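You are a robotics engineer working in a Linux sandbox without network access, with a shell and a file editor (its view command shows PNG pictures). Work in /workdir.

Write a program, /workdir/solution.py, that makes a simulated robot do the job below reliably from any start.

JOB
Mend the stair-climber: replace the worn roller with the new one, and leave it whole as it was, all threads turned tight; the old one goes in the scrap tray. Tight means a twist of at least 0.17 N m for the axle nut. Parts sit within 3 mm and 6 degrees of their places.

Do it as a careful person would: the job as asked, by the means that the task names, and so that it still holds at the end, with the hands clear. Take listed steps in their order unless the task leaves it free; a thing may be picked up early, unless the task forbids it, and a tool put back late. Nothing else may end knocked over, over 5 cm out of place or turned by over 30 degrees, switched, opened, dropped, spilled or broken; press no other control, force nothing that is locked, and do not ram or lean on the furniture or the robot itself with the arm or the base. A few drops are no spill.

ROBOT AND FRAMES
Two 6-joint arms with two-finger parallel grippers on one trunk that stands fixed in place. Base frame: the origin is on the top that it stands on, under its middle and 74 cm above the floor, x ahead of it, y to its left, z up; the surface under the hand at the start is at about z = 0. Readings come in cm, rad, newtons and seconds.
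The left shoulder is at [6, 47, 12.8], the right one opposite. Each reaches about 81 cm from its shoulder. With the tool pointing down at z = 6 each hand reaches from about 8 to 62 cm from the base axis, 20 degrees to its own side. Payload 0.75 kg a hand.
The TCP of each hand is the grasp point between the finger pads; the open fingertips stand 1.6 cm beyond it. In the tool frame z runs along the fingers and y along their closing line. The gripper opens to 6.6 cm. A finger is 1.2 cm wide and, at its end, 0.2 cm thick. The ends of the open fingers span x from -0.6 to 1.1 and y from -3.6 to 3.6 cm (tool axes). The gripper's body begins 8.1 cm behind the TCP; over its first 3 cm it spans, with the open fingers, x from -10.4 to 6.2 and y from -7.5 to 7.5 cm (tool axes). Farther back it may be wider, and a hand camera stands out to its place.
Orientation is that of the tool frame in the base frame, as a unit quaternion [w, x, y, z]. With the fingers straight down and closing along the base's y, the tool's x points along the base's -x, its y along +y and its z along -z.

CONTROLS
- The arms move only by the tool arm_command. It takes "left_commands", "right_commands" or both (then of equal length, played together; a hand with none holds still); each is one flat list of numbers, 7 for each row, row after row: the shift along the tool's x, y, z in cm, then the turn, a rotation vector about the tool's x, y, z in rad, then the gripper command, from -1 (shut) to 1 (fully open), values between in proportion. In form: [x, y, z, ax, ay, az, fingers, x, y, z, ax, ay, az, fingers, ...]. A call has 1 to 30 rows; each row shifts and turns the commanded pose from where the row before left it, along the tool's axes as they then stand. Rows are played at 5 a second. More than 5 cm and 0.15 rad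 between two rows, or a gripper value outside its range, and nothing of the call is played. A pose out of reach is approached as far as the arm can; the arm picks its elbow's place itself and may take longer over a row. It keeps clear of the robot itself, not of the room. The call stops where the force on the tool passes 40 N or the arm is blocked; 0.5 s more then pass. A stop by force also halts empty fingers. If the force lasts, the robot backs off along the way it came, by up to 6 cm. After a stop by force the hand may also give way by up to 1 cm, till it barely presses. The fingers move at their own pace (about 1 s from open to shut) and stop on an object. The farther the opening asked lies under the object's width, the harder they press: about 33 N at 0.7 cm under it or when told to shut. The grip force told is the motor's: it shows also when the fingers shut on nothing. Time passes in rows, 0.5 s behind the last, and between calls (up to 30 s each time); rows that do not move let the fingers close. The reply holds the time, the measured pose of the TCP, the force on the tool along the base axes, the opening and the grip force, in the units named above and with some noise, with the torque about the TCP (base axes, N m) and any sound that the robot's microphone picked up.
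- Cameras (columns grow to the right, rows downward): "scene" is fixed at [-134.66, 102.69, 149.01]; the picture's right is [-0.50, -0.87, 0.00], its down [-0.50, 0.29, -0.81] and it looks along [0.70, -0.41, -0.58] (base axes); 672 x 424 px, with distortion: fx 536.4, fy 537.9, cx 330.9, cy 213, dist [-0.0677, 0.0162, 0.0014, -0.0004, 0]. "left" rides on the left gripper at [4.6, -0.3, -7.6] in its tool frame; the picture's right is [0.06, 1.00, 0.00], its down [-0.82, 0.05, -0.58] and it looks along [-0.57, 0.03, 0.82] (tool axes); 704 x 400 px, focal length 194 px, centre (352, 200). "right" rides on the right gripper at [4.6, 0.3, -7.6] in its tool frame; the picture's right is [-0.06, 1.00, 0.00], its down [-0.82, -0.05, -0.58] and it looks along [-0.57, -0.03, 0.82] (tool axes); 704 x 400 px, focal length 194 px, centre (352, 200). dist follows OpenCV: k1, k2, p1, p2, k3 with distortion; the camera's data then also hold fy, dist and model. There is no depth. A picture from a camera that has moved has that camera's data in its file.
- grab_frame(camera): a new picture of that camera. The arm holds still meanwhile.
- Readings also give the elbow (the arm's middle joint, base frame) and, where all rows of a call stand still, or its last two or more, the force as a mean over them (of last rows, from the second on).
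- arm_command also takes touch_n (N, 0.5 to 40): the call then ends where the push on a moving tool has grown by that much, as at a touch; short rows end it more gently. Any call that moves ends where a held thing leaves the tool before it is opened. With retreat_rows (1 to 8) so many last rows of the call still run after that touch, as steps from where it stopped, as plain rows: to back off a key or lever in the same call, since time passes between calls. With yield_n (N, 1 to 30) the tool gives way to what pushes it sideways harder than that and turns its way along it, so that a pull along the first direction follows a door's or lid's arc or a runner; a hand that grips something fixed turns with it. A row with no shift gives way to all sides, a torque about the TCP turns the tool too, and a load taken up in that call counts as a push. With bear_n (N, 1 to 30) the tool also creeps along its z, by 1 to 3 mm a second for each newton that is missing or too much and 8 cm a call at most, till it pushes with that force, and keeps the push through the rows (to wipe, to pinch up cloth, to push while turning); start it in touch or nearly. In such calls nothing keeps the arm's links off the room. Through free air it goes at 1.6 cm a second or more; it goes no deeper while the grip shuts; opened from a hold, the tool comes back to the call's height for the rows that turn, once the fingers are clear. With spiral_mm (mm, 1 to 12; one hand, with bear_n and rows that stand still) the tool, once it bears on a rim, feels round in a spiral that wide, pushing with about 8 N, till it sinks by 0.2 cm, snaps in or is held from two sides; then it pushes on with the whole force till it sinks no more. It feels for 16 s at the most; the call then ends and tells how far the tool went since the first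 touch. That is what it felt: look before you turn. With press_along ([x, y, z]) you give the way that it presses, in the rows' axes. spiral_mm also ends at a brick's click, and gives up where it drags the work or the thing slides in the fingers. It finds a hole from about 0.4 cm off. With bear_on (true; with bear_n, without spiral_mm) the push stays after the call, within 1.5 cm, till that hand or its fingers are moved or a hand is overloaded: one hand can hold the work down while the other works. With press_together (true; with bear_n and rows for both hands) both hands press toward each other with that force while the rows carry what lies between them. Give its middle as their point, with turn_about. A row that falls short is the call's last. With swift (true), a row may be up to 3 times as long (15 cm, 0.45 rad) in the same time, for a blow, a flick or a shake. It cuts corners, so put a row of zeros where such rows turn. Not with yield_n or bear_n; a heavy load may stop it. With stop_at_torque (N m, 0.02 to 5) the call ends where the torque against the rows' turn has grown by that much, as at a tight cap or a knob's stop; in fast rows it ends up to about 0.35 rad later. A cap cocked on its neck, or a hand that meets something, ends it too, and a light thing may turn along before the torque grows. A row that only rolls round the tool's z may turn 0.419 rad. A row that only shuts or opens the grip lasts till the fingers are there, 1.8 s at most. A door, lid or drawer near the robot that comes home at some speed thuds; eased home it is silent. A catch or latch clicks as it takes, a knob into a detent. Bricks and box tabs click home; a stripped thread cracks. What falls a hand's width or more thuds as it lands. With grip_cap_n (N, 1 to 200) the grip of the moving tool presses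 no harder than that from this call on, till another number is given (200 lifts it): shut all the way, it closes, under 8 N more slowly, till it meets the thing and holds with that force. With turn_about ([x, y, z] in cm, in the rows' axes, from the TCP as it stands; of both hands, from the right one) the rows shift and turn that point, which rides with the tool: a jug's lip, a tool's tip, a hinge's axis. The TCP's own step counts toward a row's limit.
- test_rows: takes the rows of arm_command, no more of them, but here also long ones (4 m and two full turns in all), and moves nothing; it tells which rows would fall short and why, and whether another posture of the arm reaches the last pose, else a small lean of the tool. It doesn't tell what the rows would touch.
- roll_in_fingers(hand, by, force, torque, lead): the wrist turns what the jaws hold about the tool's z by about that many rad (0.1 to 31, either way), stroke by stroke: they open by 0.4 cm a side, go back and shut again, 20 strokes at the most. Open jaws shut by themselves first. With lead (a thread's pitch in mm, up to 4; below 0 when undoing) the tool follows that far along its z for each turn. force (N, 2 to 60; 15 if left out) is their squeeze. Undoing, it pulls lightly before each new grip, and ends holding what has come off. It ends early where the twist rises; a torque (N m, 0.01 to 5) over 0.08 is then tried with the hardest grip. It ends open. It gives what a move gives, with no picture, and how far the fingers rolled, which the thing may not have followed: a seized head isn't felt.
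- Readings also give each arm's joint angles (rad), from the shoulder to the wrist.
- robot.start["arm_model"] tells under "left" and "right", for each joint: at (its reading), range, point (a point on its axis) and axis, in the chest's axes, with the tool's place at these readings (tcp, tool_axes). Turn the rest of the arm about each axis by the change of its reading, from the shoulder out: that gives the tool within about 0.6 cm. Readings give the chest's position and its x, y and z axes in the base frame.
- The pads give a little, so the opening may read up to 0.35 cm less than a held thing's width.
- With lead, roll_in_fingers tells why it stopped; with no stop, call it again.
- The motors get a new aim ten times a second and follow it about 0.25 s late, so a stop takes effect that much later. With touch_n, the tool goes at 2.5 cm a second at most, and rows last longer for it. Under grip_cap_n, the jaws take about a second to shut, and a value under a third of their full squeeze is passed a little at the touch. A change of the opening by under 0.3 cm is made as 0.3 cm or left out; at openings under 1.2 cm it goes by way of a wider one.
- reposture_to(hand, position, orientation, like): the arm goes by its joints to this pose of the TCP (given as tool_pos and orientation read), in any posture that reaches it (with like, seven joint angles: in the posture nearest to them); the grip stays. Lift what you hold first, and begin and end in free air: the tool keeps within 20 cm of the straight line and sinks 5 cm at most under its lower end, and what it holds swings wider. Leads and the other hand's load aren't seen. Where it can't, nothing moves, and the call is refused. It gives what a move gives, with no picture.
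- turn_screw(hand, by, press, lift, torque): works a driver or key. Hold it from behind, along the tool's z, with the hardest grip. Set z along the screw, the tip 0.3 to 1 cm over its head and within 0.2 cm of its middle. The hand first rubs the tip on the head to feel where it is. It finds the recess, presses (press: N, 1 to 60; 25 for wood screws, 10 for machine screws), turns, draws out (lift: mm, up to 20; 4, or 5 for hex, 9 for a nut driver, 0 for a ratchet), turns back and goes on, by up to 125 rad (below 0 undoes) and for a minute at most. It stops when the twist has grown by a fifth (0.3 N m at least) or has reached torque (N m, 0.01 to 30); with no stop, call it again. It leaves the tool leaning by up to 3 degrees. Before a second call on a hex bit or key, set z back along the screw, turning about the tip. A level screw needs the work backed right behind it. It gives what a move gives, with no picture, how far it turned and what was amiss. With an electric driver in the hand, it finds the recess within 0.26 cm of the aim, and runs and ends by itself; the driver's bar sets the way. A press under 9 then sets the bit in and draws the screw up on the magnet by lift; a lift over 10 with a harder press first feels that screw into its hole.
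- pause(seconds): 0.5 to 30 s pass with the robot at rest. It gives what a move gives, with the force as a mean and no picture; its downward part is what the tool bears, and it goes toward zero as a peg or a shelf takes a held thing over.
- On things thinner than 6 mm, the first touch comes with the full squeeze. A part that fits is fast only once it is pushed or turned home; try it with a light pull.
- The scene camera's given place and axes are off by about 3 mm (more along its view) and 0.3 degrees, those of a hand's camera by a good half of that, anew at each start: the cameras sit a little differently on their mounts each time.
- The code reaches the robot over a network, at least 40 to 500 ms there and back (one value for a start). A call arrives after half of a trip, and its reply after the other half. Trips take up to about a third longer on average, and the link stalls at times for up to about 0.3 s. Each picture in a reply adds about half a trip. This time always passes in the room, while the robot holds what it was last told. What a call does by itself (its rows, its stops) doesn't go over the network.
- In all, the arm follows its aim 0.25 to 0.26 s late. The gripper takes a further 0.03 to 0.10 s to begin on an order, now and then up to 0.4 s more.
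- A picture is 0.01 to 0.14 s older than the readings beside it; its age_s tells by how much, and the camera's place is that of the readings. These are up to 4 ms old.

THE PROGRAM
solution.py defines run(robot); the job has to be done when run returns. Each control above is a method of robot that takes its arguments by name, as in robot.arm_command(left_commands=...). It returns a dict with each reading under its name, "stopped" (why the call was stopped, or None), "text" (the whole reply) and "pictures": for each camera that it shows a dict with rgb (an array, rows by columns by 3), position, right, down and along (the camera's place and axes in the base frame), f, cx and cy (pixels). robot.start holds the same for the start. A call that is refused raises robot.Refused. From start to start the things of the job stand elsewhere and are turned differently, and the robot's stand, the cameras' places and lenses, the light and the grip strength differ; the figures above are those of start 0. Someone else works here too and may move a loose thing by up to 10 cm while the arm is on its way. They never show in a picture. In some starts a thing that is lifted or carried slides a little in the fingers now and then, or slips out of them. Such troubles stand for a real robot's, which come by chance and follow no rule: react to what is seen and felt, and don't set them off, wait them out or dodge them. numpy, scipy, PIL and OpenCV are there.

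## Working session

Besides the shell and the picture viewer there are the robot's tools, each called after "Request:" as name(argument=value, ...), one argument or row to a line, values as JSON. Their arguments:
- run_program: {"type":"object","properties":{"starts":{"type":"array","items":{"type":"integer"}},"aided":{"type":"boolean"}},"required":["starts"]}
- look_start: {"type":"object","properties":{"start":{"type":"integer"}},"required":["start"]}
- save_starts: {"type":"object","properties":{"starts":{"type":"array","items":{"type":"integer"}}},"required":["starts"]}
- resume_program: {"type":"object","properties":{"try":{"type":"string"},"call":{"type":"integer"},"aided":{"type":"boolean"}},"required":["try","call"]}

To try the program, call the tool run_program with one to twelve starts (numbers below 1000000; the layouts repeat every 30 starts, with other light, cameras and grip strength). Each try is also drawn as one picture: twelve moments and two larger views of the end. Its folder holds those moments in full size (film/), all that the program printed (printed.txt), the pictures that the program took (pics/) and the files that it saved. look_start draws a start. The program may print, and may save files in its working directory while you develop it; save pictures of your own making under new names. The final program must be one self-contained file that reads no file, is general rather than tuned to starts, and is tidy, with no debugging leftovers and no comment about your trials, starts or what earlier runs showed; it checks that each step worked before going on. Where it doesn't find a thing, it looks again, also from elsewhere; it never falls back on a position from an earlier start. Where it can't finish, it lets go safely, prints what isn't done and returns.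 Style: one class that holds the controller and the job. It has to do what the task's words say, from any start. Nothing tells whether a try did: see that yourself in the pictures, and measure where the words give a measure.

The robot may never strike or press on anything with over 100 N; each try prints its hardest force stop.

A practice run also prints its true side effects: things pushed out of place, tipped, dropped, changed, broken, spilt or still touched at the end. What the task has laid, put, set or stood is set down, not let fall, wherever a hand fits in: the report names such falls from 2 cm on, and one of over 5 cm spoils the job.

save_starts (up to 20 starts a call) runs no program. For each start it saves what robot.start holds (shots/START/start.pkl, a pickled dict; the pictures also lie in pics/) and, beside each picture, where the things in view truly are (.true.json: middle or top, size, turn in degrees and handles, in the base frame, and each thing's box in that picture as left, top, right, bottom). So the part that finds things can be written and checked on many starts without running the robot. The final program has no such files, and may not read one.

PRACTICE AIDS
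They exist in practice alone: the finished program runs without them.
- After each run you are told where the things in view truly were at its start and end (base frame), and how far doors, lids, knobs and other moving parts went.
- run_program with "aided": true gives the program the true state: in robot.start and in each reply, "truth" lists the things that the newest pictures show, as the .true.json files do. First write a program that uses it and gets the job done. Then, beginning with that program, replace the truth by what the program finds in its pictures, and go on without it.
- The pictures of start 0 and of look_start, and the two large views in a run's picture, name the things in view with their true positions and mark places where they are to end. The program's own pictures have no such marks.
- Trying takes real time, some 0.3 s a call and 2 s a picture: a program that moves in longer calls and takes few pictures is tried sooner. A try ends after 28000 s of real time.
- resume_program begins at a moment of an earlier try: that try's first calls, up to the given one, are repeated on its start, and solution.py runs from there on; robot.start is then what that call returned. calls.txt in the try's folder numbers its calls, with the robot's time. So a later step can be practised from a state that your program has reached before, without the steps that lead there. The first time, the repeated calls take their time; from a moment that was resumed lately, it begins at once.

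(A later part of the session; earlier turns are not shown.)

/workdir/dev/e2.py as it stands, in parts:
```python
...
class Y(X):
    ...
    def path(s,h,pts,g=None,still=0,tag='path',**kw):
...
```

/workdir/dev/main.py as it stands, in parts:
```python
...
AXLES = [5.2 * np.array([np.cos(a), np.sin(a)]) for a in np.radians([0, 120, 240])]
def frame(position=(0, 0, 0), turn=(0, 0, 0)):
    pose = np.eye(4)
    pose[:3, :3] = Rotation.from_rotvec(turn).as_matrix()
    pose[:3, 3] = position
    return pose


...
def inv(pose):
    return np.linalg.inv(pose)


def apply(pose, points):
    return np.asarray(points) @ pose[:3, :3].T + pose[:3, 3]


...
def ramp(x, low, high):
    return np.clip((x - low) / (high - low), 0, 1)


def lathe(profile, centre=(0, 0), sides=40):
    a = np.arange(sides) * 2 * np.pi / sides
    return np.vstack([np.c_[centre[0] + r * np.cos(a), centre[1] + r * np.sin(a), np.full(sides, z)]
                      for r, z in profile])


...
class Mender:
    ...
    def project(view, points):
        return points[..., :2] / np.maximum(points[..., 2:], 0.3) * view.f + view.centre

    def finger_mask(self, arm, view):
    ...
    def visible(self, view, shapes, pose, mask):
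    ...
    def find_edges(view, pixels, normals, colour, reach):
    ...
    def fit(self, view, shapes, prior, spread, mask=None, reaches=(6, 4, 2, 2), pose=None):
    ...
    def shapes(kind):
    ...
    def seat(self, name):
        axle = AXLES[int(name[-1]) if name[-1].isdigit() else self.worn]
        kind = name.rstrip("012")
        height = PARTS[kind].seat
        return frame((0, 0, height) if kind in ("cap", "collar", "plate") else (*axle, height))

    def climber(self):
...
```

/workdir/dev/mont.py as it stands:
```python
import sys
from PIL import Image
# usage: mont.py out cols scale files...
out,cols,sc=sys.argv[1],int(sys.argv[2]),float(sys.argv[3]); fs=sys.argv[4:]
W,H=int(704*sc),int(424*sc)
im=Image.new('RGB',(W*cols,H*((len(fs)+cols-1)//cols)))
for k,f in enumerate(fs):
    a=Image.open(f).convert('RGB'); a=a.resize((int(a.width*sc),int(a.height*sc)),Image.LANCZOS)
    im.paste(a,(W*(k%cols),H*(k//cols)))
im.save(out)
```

```bash
cd /workdir; cut -c1-190 runs/012_start0/log.txt | grep -v '\] True$' | tail -n +131 | grep -v lower | head -70; cd runs/012_start0/v; ls *.png | tr '\n' ' '; cd /workdir; python3 dev/mont.py m.png 2 1.0 $(ls runs/012_start0/v/*.png | tail -5) runs/012_start0/v/0142.png
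```

```text
[352] pull 0.12 [3.4, 10.0, -2.0]
[353] [([21.8, -9.9, 8.6], 49.0, 0), ([13.8, -5.6, 8.7], -56.0, 2)]
[358] turned 11 7.71 tip [-3.    4.22  7.72] ax [ 0.6  -0.25] lag [ -4  -7  -6  13  12 -21] F [-0.3, 4.0, -0.6] Tz -0.01 w 2.37 33.1
[359] pull 0.03 [1.6, 5.6, -4.6]
[360] [([21.7, -9.9, 8.6], 49.0, 0), ([13.8, -5.7, 8.6], 147.0, 1)]
[365] turned 12 7.80 tip [-2.93  4.15  7.81] ax [ 0.96 -0.5 ] lag [ -2  -9  -3  16   4 -24] F [0.5, -0.2, 0.6] Tz 0.01 w 2.37 32.7
[366] pull 0.11 [2.1, 12.5, -1.0]
[367] [([21.7, -9.9, 8.6], 49.0, 0), ([13.7, -5.7, 8.7], -14.0, 1)]
[372] turned 13 7.89 tip [-3.01  4.17  7.94] ax [ 1.03 -0.25] lag [ -2  -8  -4  13   9 -22] F [0.5, 5.5, 0.8] Tz 0.02 w 2.34 33.3
[373] pull 0.02 [2.1, 8.9, -4.1]
[374] [([21.7, -9.9, 8.6], 50.0, 0), ([13.7, -5.7, 8.6], -175.0, 1)]
[379] turned 14 7.80 tip [-3.06  4.21  7.94] ax [ 1.29 -0.09] lag [ -3  -8  -5  13  11 -27] F [0.3, 6.2, -0.1] Tz 0.03 w 2.37 32.8
[380] pull 0.02 [1.2, 9.5, -4.5]
[381] [([21.7, -9.9, 8.6], 50.0, 0), ([13.7, -5.7, 8.7], 24.0, 1)]
[386] turned 15 7.91 tip [-2.99  4.12  7.93] ax [ 1.67 -0.15] lag [ -2  -8  -8  16   9 -28] F [0.6, 5.2, 2.8] Tz -0.02 w 2.37 32.8
[387] pull 0.14 [2.5, 11.3, -0.5]
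[388] [([21.7, -9.9, 8.6], 50.0, 0), ([13.7, -5.7, 8.8], -136.0, 2)]
[391] lifted tip [-3.01  3.93 11.55] ax [ 1.96 -0.69] lag [ -3 -29 -17  17  11 -16] F [-0.1, 0.4, -6.3] Tz 0.0 w 3.36 0.1
[392] [([21.7, -9.9, 8.6], 51.0, 0), ([13.8, -5.6, 8.6], -145.0, 0)]
[398] over table tip [ 10.35 -26.33   0.9 ] ax [-0.12 -0.03] lag [ 6 14 -3  0  2  1] F [1.5, 1.3, 4.2] Tz -0.01 w 3.36 0.2
[404] let go tip [  9.79 -26.5   -0.08] ax [-2.36 -1.19] lag [ 1 -2 -9  0  6 -3] F [-0.5, 0.8, 4.6] Tz -0.06 w 3.81 0.1
[407] [([21.7, -9.9, 8.6], 51.0, 0), ([13.8, -5.6, 8.6], -145.0, 0), ([21.0, -24.1, 0.8], 58.0, 0)]
[408] STATE nut1 real 1363 clock 593.0
[411] plate hover tip [0.03 0.02 9.23] ax [ 0.06 -0.48] lag [ 3  6  6  9 -8 -7] F [0.6, 1.4, 4.5] Tz -0.02 w 5.07 0.0
[414] down tip [-0.06 -0.08  7.5 ] ax [ 0.06 -0.27] lag [ -4   8  -1  17  -5 -11] F [-0.7, -1.6, 3.6] Tz 0.01 w 5.07 0.0
[419] settled tip [ 0.   -0.03  7.32] ax [-0.38  0.02] lag [ -1   5  -3  12  -2 -11] F [-1.0, -1.5, 2.7] Tz 0.07 w 5.07 0.0
[420] shut tip [0.09 0.02 7.33] ax [-0.14  0.17] lag [ -1   6  -3  16   1 -10] F [-0.5, -3.8, 2.2] Tz -0.01 w 3.18 33.0
[422] lifted tip [-0.   -0.11 12.55] ax [-0.41 -0.52] lag [ -2 -29 -11  14   5  -8] F [0.9, 1.9, -6.6] Tz 0.04 w 3.18 33.0
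[423] [([17.8, -10.0, 5.4], -88.0, 0), ([17.7, -10.1, 12.7], -88.0, 1)]
[427] over table tip [ -7.78 -17.46   1.15] ax [-0.15 -0.03] lag [ -4  11  -3  18   4 -27] F [0.7, -0.2, 5.7] Tz -0.01 w 3.18 32.9
[432] let go tip [ -7.46 -17.74   0.56] ax [ 0.38 -1.6 ] lag [  1  -2  -6  18   5 -18] F [1.8, 2.9, 0.3] Tz 0.0 w 5.07 0.0
[435] [([17.8, -10.0, 5.4], -88.0, 0), ([9.9, -27.6, 0.8], -90.0, 0)]
[436] STATE plate real 1426 clock 628.0
[439] spacer hover tip [-2.73 -4.52  7.75] ax [ 0.57 -0.07] lag [ -7  17  -6  17   2 -19] F [-0.3, 0.3, 4.8] Tz 0.01 w 3.57 0.0
[442] down tip [-2.54 -4.55  6.01] ax [-0.08 -0.09] lag [ 1  6  3 13 -5 -9] F [1.1, 1.9, 4.3] Tz 0.0 w 3.57 0.1
[444] settled tip [-2.57 -4.42  6.08] ax [-0.96 -0.2 ] lag [ -3   6  -7  19   2 -15] F [0.4, -2.9, 1.6] Tz -0.04 w 3.57 0.0
[445] shut tip [-2.65 -4.38  6.1 ] ax [-1.19 -0.14] lag [ -3   6  -6  14   1 -12] F [-1.5, -5.0, -0.1] Tz 0.01 w 1.98 32.8
[447] lifted tip [-2.68 -4.48 11.76] ax [-1.27 -0.5 ] lag [ -4 -21 -16  14   9 -13] F [0.8, 1.1, -6.2] Tz 0.03 w 1.98 33.5
[448] [([13.8, -14.7, 11.8], -87.0, 0)]
[453] over table tip [  4.54 -26.62   0.55] ax [-0.46 -0.13] lag [  1  16  -5   3   3 -10] F [-1.0, 0.8, 4.6] Tz -0.03 w 1.98 33.1
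[456] let go tip [  4.48 -26.55   0.45] ax [-0.63 -0.17] lag [ -1   3  -9   6   6 -16] F [3.3, 2.7, -1.1] Tz 0.0 w 3.57 0.1
[459] [([20.5, -36.5, 0.5], -89.0, 0)]
[460] STATE spacer real 1458 clock 656.8
[463] worn hover tip [-2.46 -4.37  6.17] ax [ 0.47 -1.27] lag [ -1   9   4  13  -6 -13] F [-0.5, 1.0, 4.4] Tz 0.01 w 6.57 0.1
[466] down tip [-2.6  -4.53  4.29] ax [-0.13  0.12] lag [ -2   9  -1  17   2 -20] F [-0.5, -0.3, 4.1] Tz -0.01 w 6.57 0.0
[468] settled tip [-2.63 -4.54  4.3 ] ax [-0.25 -0.21] lag [ -2   8  -1  17  -3 -21] F [-2.6, -4.7, 2.9] Tz 0.02 w 6.57 0.1
[469] shut tip [-2.61 -4.54  4.29] ax [-0.2 -0.2] lag [ -2   8  -1  18  -2 -20] F [-0.4, -1.8, 5.7] Tz 0.0 w 5.4 32.4
[471] lifted tip [-2.74 -4.63 11.31] ax [-0.67 -0.92] lag [ -2 -25 -15  13   9 -12] F [0.8, 0.4, -7.2] Tz 0.0 w 5.4 32.5
[472] [([13.8, -14.7, 11.7], -89.0, 1)]
[474] over table tip [-0.99 13.16  0.91] ax [ 0.06 -0.99] lag [ 6  5 -1 13 -4 -9] F [0.2, 2.1, 3.6] Tz -0.05 w 5.4 32.9
[478] let go tip [-0.93 13.28  0.63] ax [ 0.1  -0.75] lag [ 1 -4 -4 14  2 -9] F [0.1, 1.3, 0.5] Tz -0.02 w 6.6 0.0
[481] [([15.8, 3.5, 1.0], -75.0, 0)]
[482] STATE worn real 1492 clock 686.4
0003.png 0005.png 0007.png 0009.png 0011.png 0014.png 0019.png 0021.png 0028.png 0033.png 0039.png 0041.png 0045.png 0050.png 0055.png 0057.png 0062.png 0068.png 0070.png 0074.png 0079.png 0133.png 0140.png 0142.png 0147.png 0152.png 0154.png 0158.png 0162.png 0215.png 0222.png 0229.png 0236.png 0243.png 0250.png 0257.png 0264.png 0268.png 0273.png 0280.png 0282.png 0286.png 0289.png 0339.png 0346.png 0353.png 0360.png 0367.png 0374.png 0381.png 0388.png 0392.png 0398.png 0405.png 0407.png 0411.png 0415.png 0421.png 0423.png 0427.png 0433.png 0435.png 0439.png 0443.png 0446.png 0448.png 0453.png 0457.png 0459.png 0463.png 0467.png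 0470.png 0472.png 0474.png 0479.png 0481.png 0484.png 0486.png 0488.png 0490.png 0492.png 
```

View /workdir/m.png

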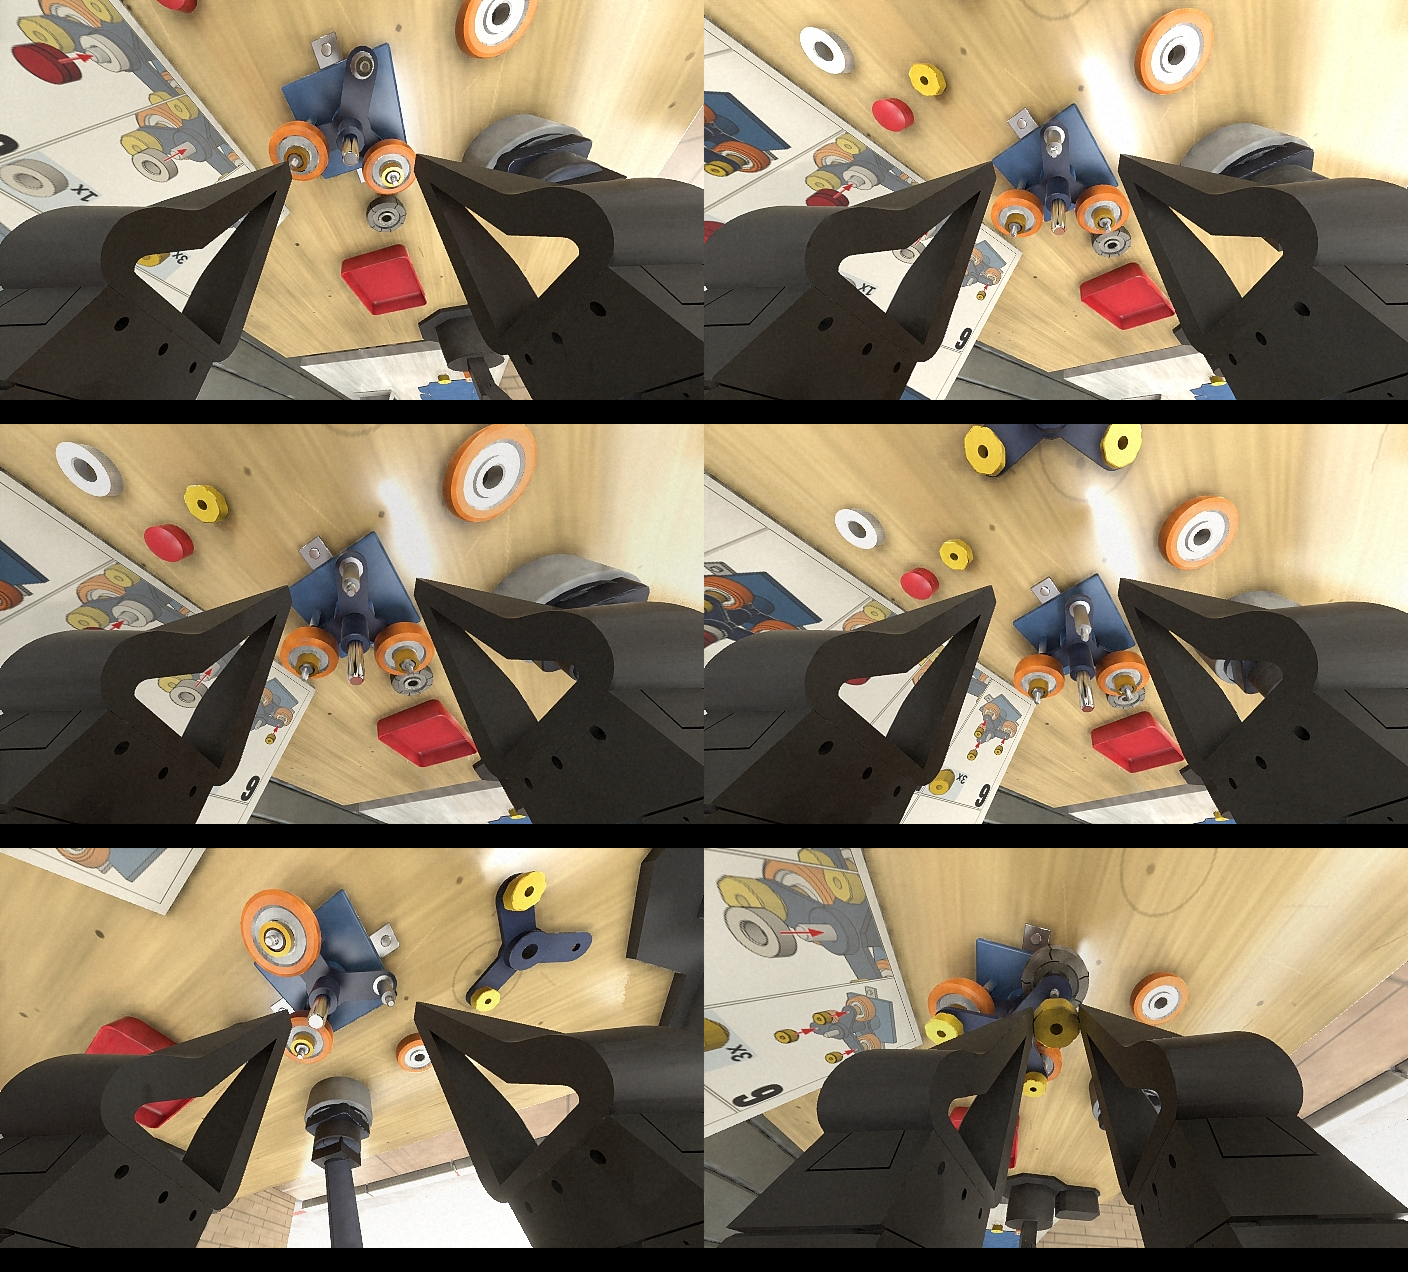

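```bash
cd /workdir; python3 - <<'EOF'
import cv2,numpy as np
def crop(n,x,y,w,h,sc):
    a=cv2.imread(f'runs/012_start0/v/{n:04d}.png'); return cv2.resize(a[y:y+h,x:x+w],None,fx=sc,fy=sc,interpolation=cv2.INTER_CUBIC)
r1=np.hstack([crop(488,290,120,130,150,4),crop(484,290,30,130,150,4),crop(492,290,70,130,150,4)])
r2=np.hstack([crop(492,460,15,130,150,4),crop(433,290,110,130,150,4),crop(457,290,110,130,150,4)])
cv2.imwrite('m.png',np.vstack([r1,r2]))
EOF
```

```text
(no output)
```

View /workdir/m.png

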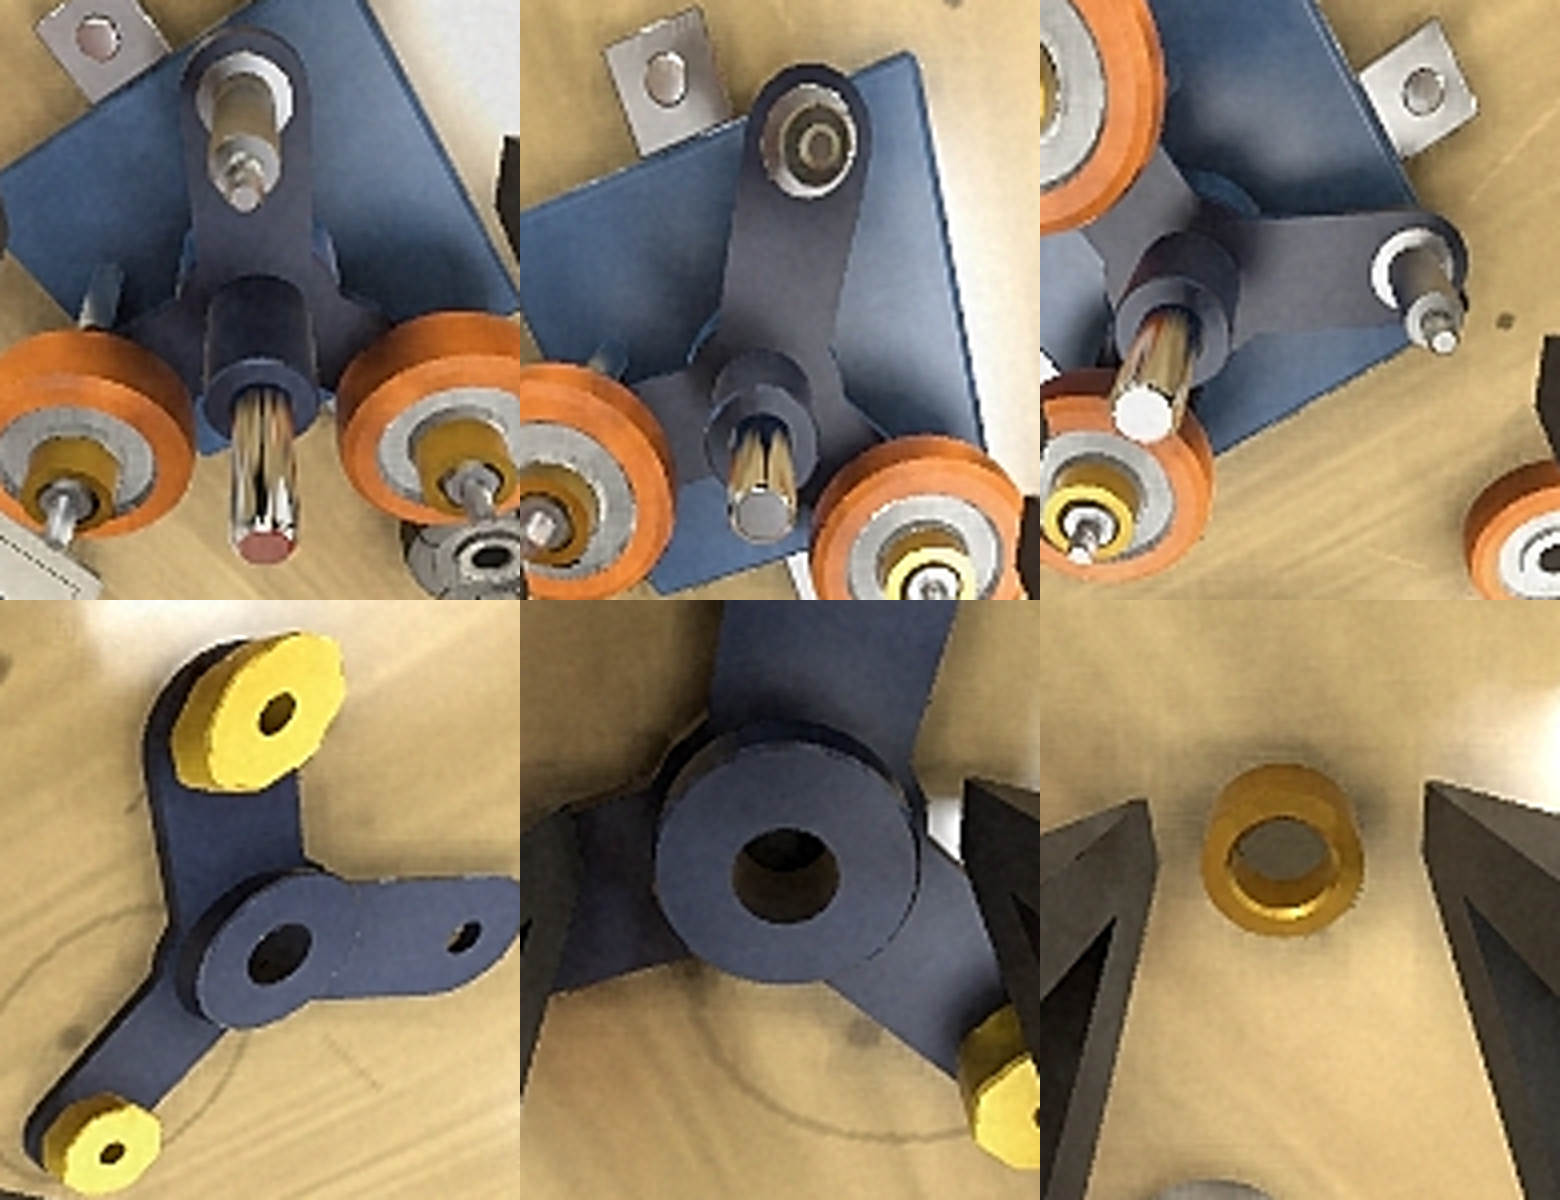

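```bash
cd /workdir; cat > dev/off.py <<'EOF'
import sys,pickle,glob,numpy as np,cv2
sys.path.insert(0,'/workdir/dev')
from main import *
np.set_printoptions(suppress=True,linewidth=200,precision=2)
def load(run,n):
    d=pickle.load(open(f'/workdir/runs/{run}/v/{n:04d}.pkl','rb')); v=Data(**d['view'])
    v.image=cv2.imread(f'/workdir/runs/{run}/v/{n:04d}.png')[...,::-1].astype('f4').copy()
    m=Mender.__new__(Mender); m.site=d['site']; m.mounted=d['mounted']; m.worn=d['worn']; vars(m).update(d.get('more',{}))
    arm=Data(mount=d['mount'],held=d['held'],hand='right'); m.arm=arm; v.mask=m.finger_mask(arm,v); return m,arm,v,d
def show(v,pts,box=None,sc=4):
    if box is None:
        P=np.vstack([p for p,c in pts]); c=(P.min(0)+P.max(0))/2; box=(int(np.clip(c[0]-65,0,574)),int(np.clip(c[1]-65,0,270)),130,130)
    x,y,w,h=box; im=cv2.resize(v.image[y:y+h,x:x+w].astype('u1')[...,::-1],None,fx=sc,fy=sc,interpolation=cv2.INTER_CUBIC)
    for P,col in pts:
        for u,t in P: cv2.circle(im,(int(round((u-x+0.5)*sc-0.5)),int(round((t-y+0.5)*sc-0.5))),1,col,-1)
    return im
def showfit(v,f,**k): return show(v,[(f.pixels[f.good],(0,255,0)),(f.pixels[~f.good],(255,0,255))],**k)
def grid(ims,cols,out='/workdir/m.png'):
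    ims=list(ims)+[ims[0]*0]*(-len(ims)%cols); cv2.imwrite(out,np.vstack([np.hstack(ims[k:k+cols]) for k in range(0,len(ims),cols)]))
EOF
python3 - <<'EOF'
import sys; sys.path.insert(0,'dev')
from off import *
S={}
for f in sorted(glob.glob('runs/012_start0/v/*.pkl')):
    for t in pickle.load(open(f,'rb'))['truth']:
        if t.get('tilt',1)==0: S.setdefault(t['name'],(t['size'],t.get('foot_top_z')))
for k,v in S.items(): print(k,v)
# measure pin circles in the stripped views
def ring(r,z,c=(0,0)): return lathe([(r,z)],c,36)
ims=[]
for n in (484,486,488,490,492,448):
    m,arm,v,d=load('012_start0',n); P=inv(v.camera)@m.site
    f=m.fit(v,m.climber(),P,[1,1,1,.1,.1,.1]); print(n,f.share,f.count,(inv(P)@f.pose)[:3,3])
    pts=[(m.project(v,apply(f.pose,ring(r,z,c))),col) for r,z,c,col in [(0.45,10.6,(0,0),(0,255,0)),(1.0,6.7,(0,0),(0,255,255)),(0.25,7.8,AXLES[2],(0,0,255)),(0.6,6.7,AXLES[2],(255,0,0)),(0.9,3.7,AXLES[2],(255,0,255)),(0.25,7.8,AXLES[0],(0,0,255)),(1.0,6.7,AXLES[0],(255,0,0))]]
    ims.append(show(v,pts))
grid(ims,3)
EOF
```

```text
inner star plate ([11.6, 10.4, 4.8], [3.0, 7.8])
trolley roller ([5.6, 5.5, 2.0], [3.7, 5.7])
roller ([5.6, 5.5, 2.0], [0.0, 2.0])
outer star plate ([11.5, 10.4, 1.5], [6.7, 8.2])
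hub collar ([3.0, 3.0, 1.0], [8.2, 9.2])
axle nut ([2.5, 2.5, 1.6], [7.2, 8.8])
hub cap ([2.8, 2.8, 1.8], [9.3, 11.1])
worn roller ([5.6, 5.5, 2.0], [3.7, 5.7])
climber leaflet ([42.0, 19.3, 26.5], [0.0, 26.5])
scrap tray ([17.0, 12.0, 3.0], [0.0, 3.0])
brass spacer ([2.1, 2.1, 1.0], [5.7, 6.7])
484 0.9136212624584718 275 [-0.08 -0.06 -0.06]
486 0.9494584837545126 263 [-0.07  0.01 -0.08]
488 0.9501779359430605 267 [-0.05 -0.02 -0.08]
490 0.9590163934426229 234 [ 0.05  0.07 -0.12]
492 0.9292035398230089 315 [ 0.12 -0.14 -0.02]
448 0.8445945945945946 125 [-0.09 -0.    0.09]
```

View /workdir/m.png

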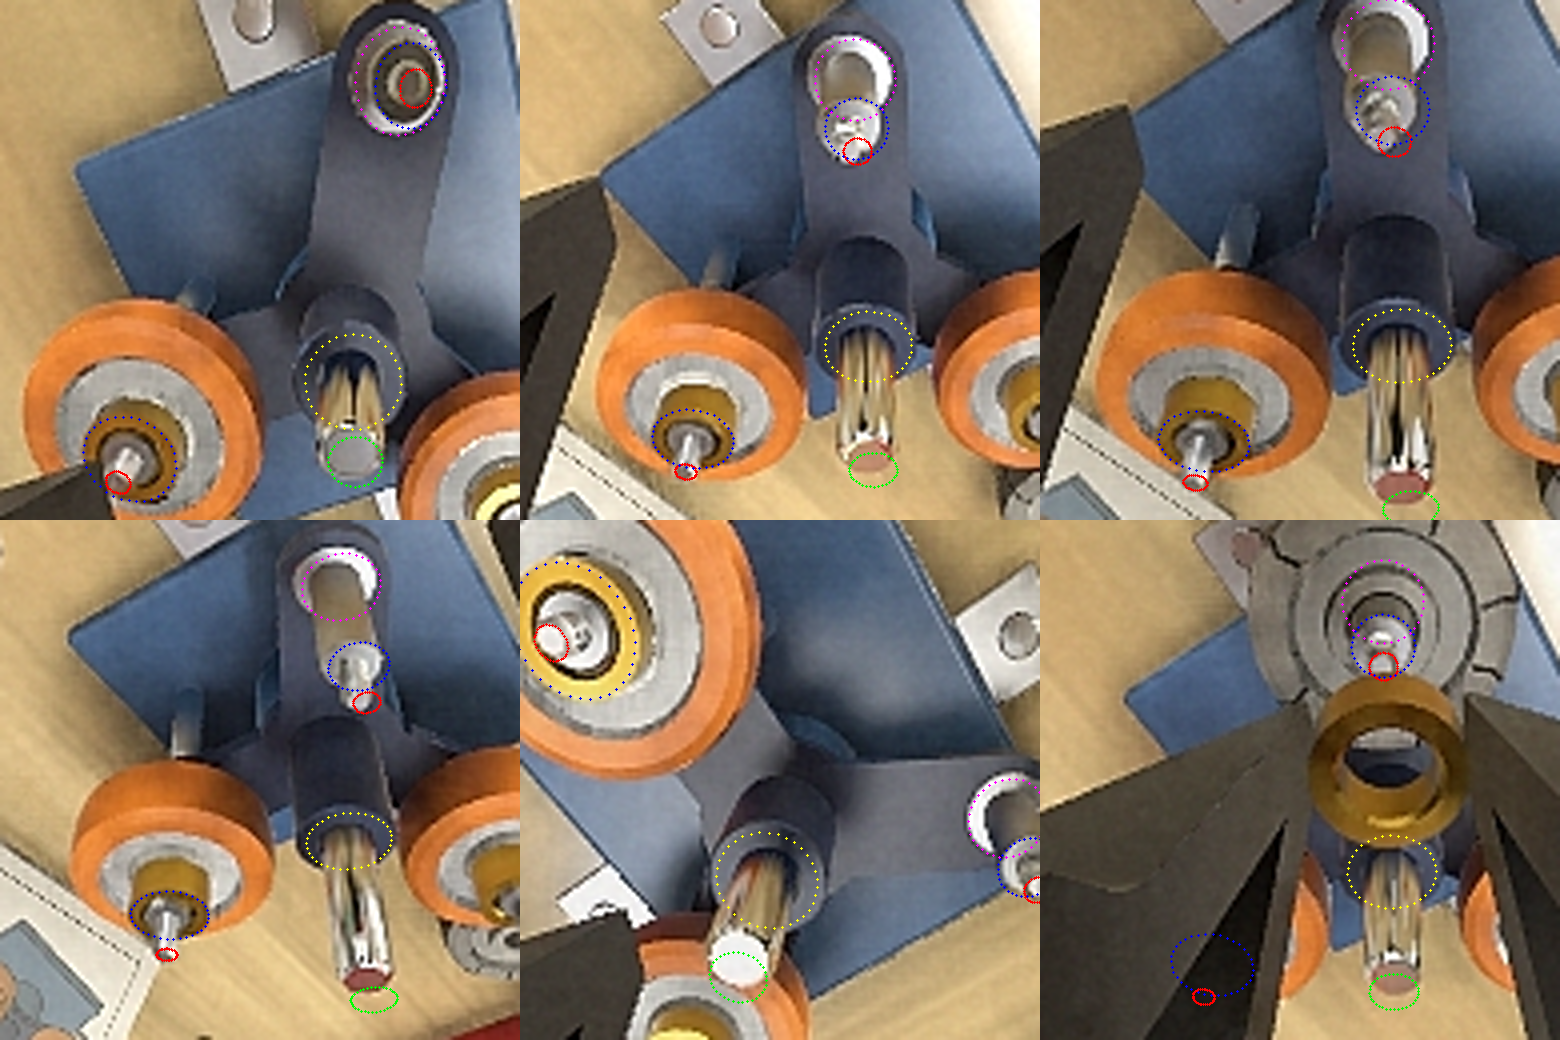

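```bash
cd /workdir; python3 - <<'EOF'
import cv2,numpy as np,glob
np.set_printoptions(suppress=True,linewidth=200,precision=2)
ims=[]
for s in range(40):
    a=cv2.imread(glob.glob(f'shots/{s}/pics/*right.png')[0]); ims.append(cv2.resize(a,(264,150),interpolation=cv2.INTER_AREA))
    p=a[5:150,100:600,::-1].reshape(-1,3).astype(float); top=p.max(1); k=((p[:,0]-p[:,2])/top>0.2)&(top>80)&(p[:,0]>=p[:,1]); p=p[k]; top=top[k]
    if len(p)>3000: print(s,np.median(p,0),'sat',np.percentile((p[:,0]-p[:,2])/top,[50,95]),'rg',np.percentile((p[:,0]-p[:,1])/top,[5,50,95]))
cv2.imwrite('m.png',np.vstack([np.hstack(ims[k:k+5]) for k in range(0,40,5)]))
a=cv2.imread('runs/012_start0/v/0457.png')[...,::-1]; print('spacer',a[155:160,345:355].mean((0,1)),a[188:192,345:355].mean((0,1)),'wood',a[120:130,340:360].mean((0,1)),'shadow',a[165:170,373:378].mean((0,1)))
a=cv2.imread('runs/012_start0/v/0142.png')[...,::-1]; print('nut held',a[165:172,345:360].mean((0,1)))
a=cv2.imread('runs/012_start0/v/0488.png')[...,::-1]; print('nut',a[68:73,195:205].mean((0,1)),'collar',a[25:30,70:78].mean((0,1)),a[60:64,108:113].mean((0,1)),'cap',a[112:120,165:172].mean((0,1)),'tyre',a[60:70,452:456].mean((0,1)))
EOF
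```

```text
0 [214. 187. 139.] sat [0.35 0.46] rg [0.08 0.12 0.19]
1 [214. 183. 125.] sat [0.41 0.51] rg [0.08 0.14 0.21]
2 [197. 171. 122.] sat [0.38 0.52] rg [0.09 0.13 0.19]
3 [208. 183. 127.] sat [0.39 0.43] rg [0.07 0.12 0.16]
4 [227. 196. 136.] sat [0.4  0.46] rg [0.08 0.14 0.18]
5 [240. 197. 137.] sat [0.42 0.52] rg [0.05 0.16 0.27]
6 [190. 159. 104.] sat [0.45 0.51] rg [0.09 0.16 0.21]
7 [197. 168. 119.] sat [0.4  0.42] rg [0.12 0.15 0.17]
8 [227. 197. 144.] sat [0.36 0.42] rg [0.08 0.13 0.17]
9 [218. 181. 118.] sat [0.46 0.51] rg [0.14 0.17 0.22]
10 [196. 161. 110.] sat [0.44 0.51] rg [0.11 0.18 0.24]
11 [220. 187. 129.] sat [0.4  0.64] rg [0.07 0.14 0.64]
12 [228. 201. 148.] sat [0.34 0.39] rg [0.08 0.12 0.15]
13 [226. 205. 147.] sat [0.35 0.51] rg [0.05 0.09 0.16]
14 [206. 181. 130.] sat [0.37 0.42] rg [0.09 0.12 0.17]
15 [175. 157. 116.] sat [0.34 0.4 ] rg [0.07 0.1  0.14]
16 [255. 249. 171.] sat [0.32 0.44] rg [0.   0.02 0.18]
17 [213. 188. 137.] sat [0.36 0.41] rg [0.08 0.12 0.14]
18 [200. 172. 121.] sat [0.4  0.69] rg [0.09 0.14 0.69]
19 [203. 177. 132.] sat [0.35 0.44] rg [0.09 0.12 0.2 ]
20 [200. 180. 131.] sat [0.34 0.43] rg [0.07 0.1  0.15]
21 [203. 170. 121.] sat [0.41 0.46] rg [0.1  0.16 0.2 ]
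22 [150. 135.  97.] sat [0.36 0.4 ] rg [0.07 0.1  0.13]
23 [226. 192. 133.] sat [0.41 0.46] rg [0.07 0.14 0.17]
24 [175. 150. 106.] sat [0.39 0.59] rg [0.09 0.14 0.36]
25 [217. 193. 143.] sat [0.34 0.38] rg [0.08 0.11 0.13]
26 [211. 182. 131.] sat [0.37 0.41] rg [0.1  0.14 0.17]
27 [203. 164. 110.] sat [0.44 0.62] rg [0.12 0.18 0.32]
28 [242. 206. 144.] sat [0.4  0.46] rg [0.07 0.15 0.19]
29 [211. 181. 128.] sat [0.39 0.65] rg [0.08 0.14 0.52]
30 [185. 163. 122.] sat [0.34 0.43] rg [0.09 0.12 0.18]
31 [226. 199. 145.] sat [0.35 0.43] rg [0.08 0.12 0.16]
32 [187. 162. 120.] sat [0.36 0.52] rg [0.1  0.13 0.19]
33 [224. 184. 126.] sat [0.44 0.49] rg [0.09 0.18 0.21]
34 [195. 168. 111.] sat [0.43 0.47] rg [0.09 0.14 0.16]
35 [204. 175. 124.] sat [0.39 0.63] rg [0.09 0.14 0.39]
36 [214. 183. 124.] sat [0.42 0.46] rg [0.08 0.15 0.18]
37 [204. 169. 115.] sat [0.44 0.54] rg [0.12 0.17 0.23]
38 [195. 172. 126.] sat [0.34 0.47] rg [0.08 0.11 0.19]
39 [230. 200. 149.] sat [0.35 0.43] rg [0.08 0.12 0.19]
spacer [129.08  89.62  27.28] [188.25 146.93  53.88] wood [185.99 160.16 108.63] shadow [138.8  119.6   84.24]
nut held [104.41  83.34  27.38]
nut [217.78 186.68  60.32] collar [227.68 226.75 225.68] [191.8  184.4  174.05] cap [197.2   81.68  85.77] tyre [224.15 132.72  58.48]<stdin>:6: RuntimeWarning: invalid value encountered in divide
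```

View /workdir/m.png

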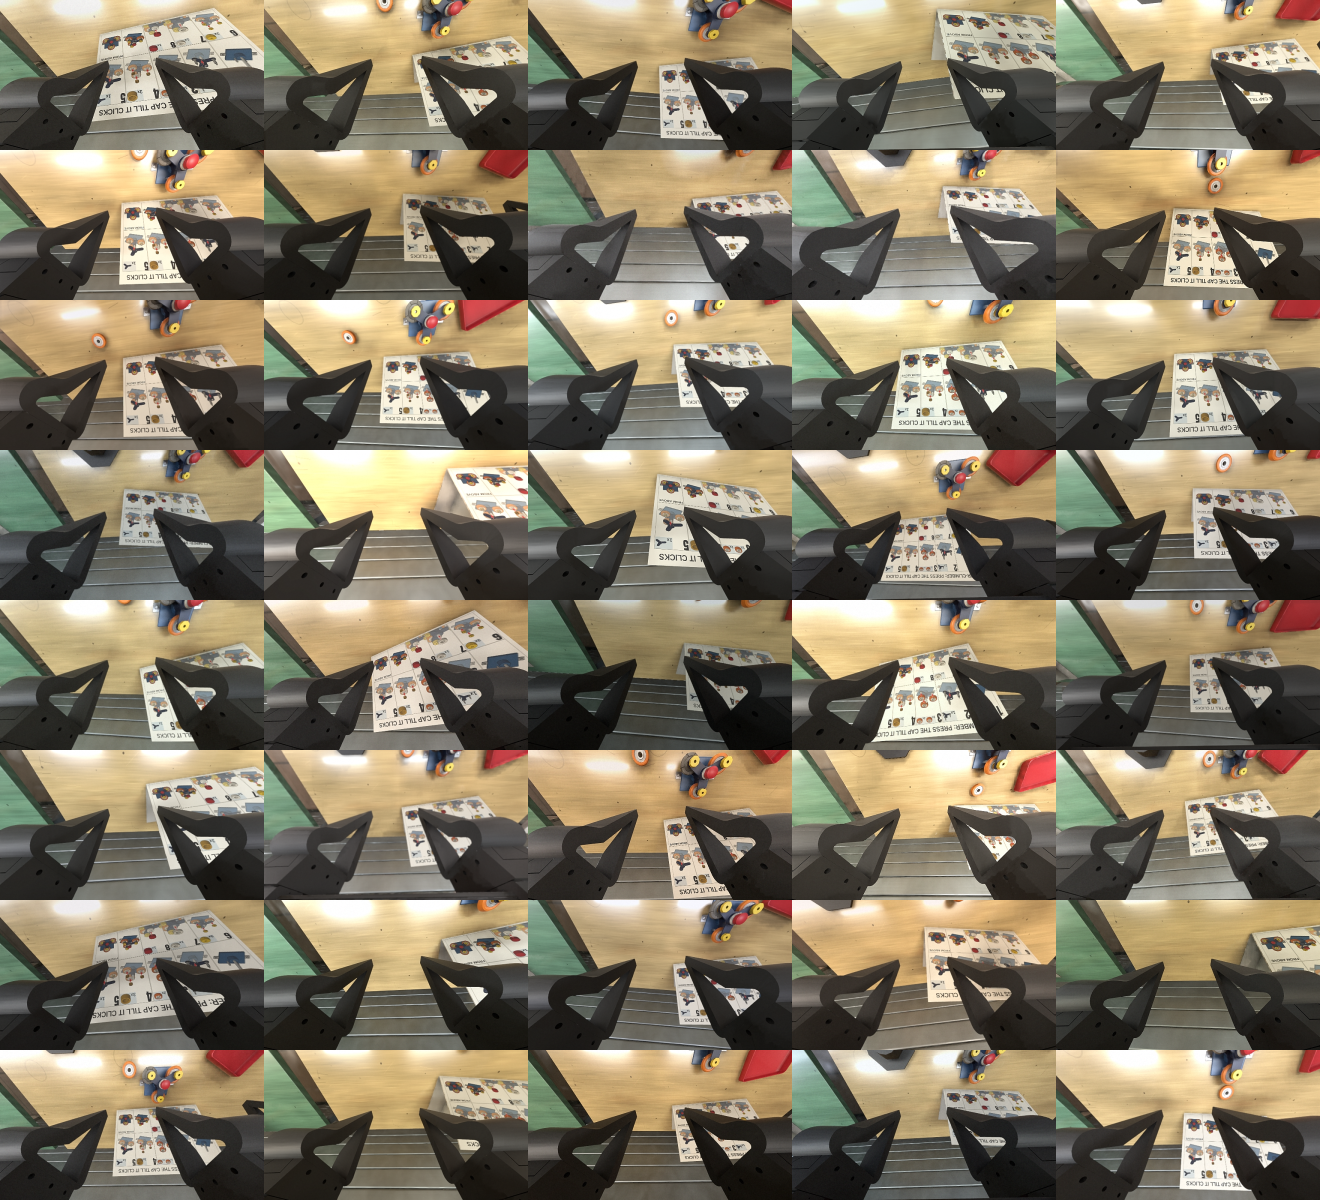

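```bash
cd /workdir; cat > dev/t3.py <<'EOF'
import sys; sys.path.insert(0,'/workdir/dev')
from off import *
import main
from multiprocessing import Pool
lk0=main.likeness
def lk(colour,rgb):
    r,g,b=rgb[...,0],rgb[...,1],rgb[...,2]; top=rgb.max(-1)+8
    if colour=='brass': return ramp((r-b)/top,0.45,0.65)*ramp((r-g)/top,0.42,0.32)
    if colour=='pale': return ramp((top-8-rgb.min(-1))/top,0.28,0.1)*ramp(top,50,90)
    return lk0(colour,rgb)
main.likeness=lk
G=dict(iw=1.3,iz=3.55,wr=0.9,br=1.15,bz=6.65,sz=10.2,sr=0.6,pw=1.28,pd=1.85,pb=1.6,ph=0.68,spr=1.02,sph=0.66,cr=1.48,ch=0.68,st=0.3,ar=0.6,az=6.6,rb=0.66)
def parts(kind,G):
    if kind=='plate':
        return [(np.vstack([lathe([(G['pw'],0),(G['pw'],0.5)],c) for c in (a,(0,0))]),'blue',True) for a in AXLES]+[(lathe([(G['pd'],0.02),(G['pd'],0.5)]),None,True),(lathe([(G['pb'],0.5),(G['pb'],1.5)]),'any',True),(lathe([(G['ph'],1.5)]),'any',False)]
    if kind=='spacer': return [(lathe([(G['spr'],0),(G['spr'],1)]),'brass',True),(lathe([(G['sph'],1)]),'any',False)]
    if kind=='collar': return [(lathe([(G['cr'],0),(G['cr'],1)]),'pale',True),(lathe([(G['ch'],1)]),'any',False)]
    if kind=='roller2': return Mender.shapes('roller')+[(lathe([(G['rb'],2)]),'any',False)]
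    return Mender.shapes(kind)
def star(m,G):
    S=[(lathe([(G['br'],3.6),(G['br'],G['bz'])]),'any',True)]
    if 'cap' not in m.mounted: S.append((lathe([(G['sr'],9.21 if 'collar' in m.mounted else 8.21 if 'plate' in m.mounted else 6.7),(G['sr'],G['sz']-0.15),(G['sr']-0.15,G['sz'])]),'any',True))
    names=list(m.mounted)+['roller0','roller1','spacer0','spacer1']
    for k,a in enumerate(AXLES):
        S.append((np.vstack([lathe([(G['iw'],3),(G['iw'],G['iz'])],c) for c in (a,(0,0))]),'any',True))
        if k==2 and 'worn' not in m.mounted:
            S+=[(lathe([(G['wr'],3.6),(G['wr'],3.7)],a),'-blue',True),(lathe([(G['ar'],3.71),(G['ar'],G['az'])],a),'any',True)]
        if f'nut{k}' not in m.mounted: S.append((lathe([(G['st'],7.21 if 'plate' in m.mounted else 6.71),(G['st'],7.72),(G['st']-0.08,7.8)],a),'any',True))
    for n in names: S+=[(apply(m.seat(n),c),col,s) for c,col,s in parts(n.rstrip('012'),G)]
    return S
V=[]
for n in (45,50,74,79,158,162,484,486,488,490,492,463,439):
    m,arm,v,d=load('012_start0',n); V.append((m,v,None,inv(v.camera)@m.site))
for n,kind,xy in ((68,'collar',(26.4,-30)),(70,'collar',(26.4,-30)),(457,'spacer',(20.5,-36.5)),(459,'spacer',(20.5,-36.5)),(433,'plate',(8.6,-27.6)),(435,'plate',(8.6,-27.6)),(488,'roller2',(2.6,-14.3)),(486,'roller2',(2.6,-14.3))):
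    m,arm,v,d=load('012_start0',n); V.append((m,v,kind,inv(v.camera)@frame((xy[0]+0.3,xy[1]+0.1,0))))
def one(k,G,first=False):
    m,v,kind,P=V[k]; S=star(m,G) if kind is None else parts(kind,G)
    sp=[1,1,1,.1,.1,.1] if kind is None else [1,1,0.1,0.005,0.005,0.1]
    f=m.fit(v,S,P,sp,reaches=(10,6,4,2,2) if first else (2,2),pose=None if first else POSE[k])
    found=m.visible(v,S,f.pose,v.mask)[0]; sc=[]
    for col,s,n,_ in found:
        o,w=m.find_edges(v,m.project(v,s),n,col,2); sc.append(w*np.exp(-o**2/0.5))
    return f,np.concatenate(sc).mean()
POSE=[one(k,G,True)[0].pose for k in range(len(V))]
def score(G): return sum(one(k,G)[1] for k in range(len(V)))
if __name__=='__main__':
    with Pool(4) as p:
        for key in G:
            ds=np.arange(-3,4)*(0.08 if key in('iz','bz','sz','az') else 0.035); sc=p.map(score,[{**G,key:G[key]+d} for d in ds]); G[key]+=ds[int(np.argmax(sc))]; print(key,round(G[key],2),np.round((np.array(sc)-max(sc))*100,1))
    ims=[]
    for k in (0,2,4,7,8,11,13,15,17,18,19,10):
        f,s=one(k,G); ims.append(showfit(V[k][1],f,sc=3))
    grid(ims,4)
EOF
nproc; time python3 dev/t3.py
```

```text
2
iw 1.3 [-32.5 -23.9  -8.4   0.   -9.8 -28.1 -46.7]
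iz 3.55 [-3.2 -3.2 -2.   0.  -0.6 -3.8 -5.5]
wr 0.94 [ -8.5 -11.5 -10.   -3.5   0.   -1.8  -8.5]
br 1.18 [-33.  -27.7 -19.2  -8.    0.   -0.7 -14.2]
bz 6.73 [-4.1 -1.9 -2.1 -0.   0.  -2.7 -2.7]
sz 10.12 [ -2.4  -1.    0.   -6.6  -9.9 -13.6 -16.3]
sr 0.5 [  0.   -0.5  -5.2  -3.6  -9.2 -15.8 -25.7]
pw 1.32 [ -99.9  -99.4  -63.8  -14.5    0.   -57.  -103.6]
pd 1.96 [-2.6 -2.3 -1.1 -0.9 -0.7 -0.4  0. ]
pb 1.67 [-45.6 -46.9 -44.9 -32.9 -13.8   0.  -13.5]
ph 0.68 [-14.4 -11.4  -1.7   0.  -10.9 -20.9 -23.6]
spr 1.06 [-110.4  -80.7  -47.   -27.     0.   -31.4  -65.1]
sph 0.73 [-33.3 -24.9 -17.1 -33.8 -30.6   0.  -19.6]
cr 1.52 [-102.3  -65.6  -35.9   -5.7    0.   -51.7 -125.4]
ch 0.64 [-13.8  -3.6   0.   -6.1  -2.9 -12.1 -30.6]
st 0.3 [ -7.3  -3.7  -1.9   0.   -9.8 -21.5 -32.8]
ar 0.6 [-12.6  -9.7  -4.3   0.   -3.6 -10.9 -18.6]
az 6.6 [-0.5 -1.  -0.6  0.  -1.5 -2.3 -3. ]
rb 0.62 [ -6.4  -2.6   0.   -0.8  -4.5  -7.5 -13.7]
real	0m24.963s
user	0m47.210s
sys	0m0.202s
```

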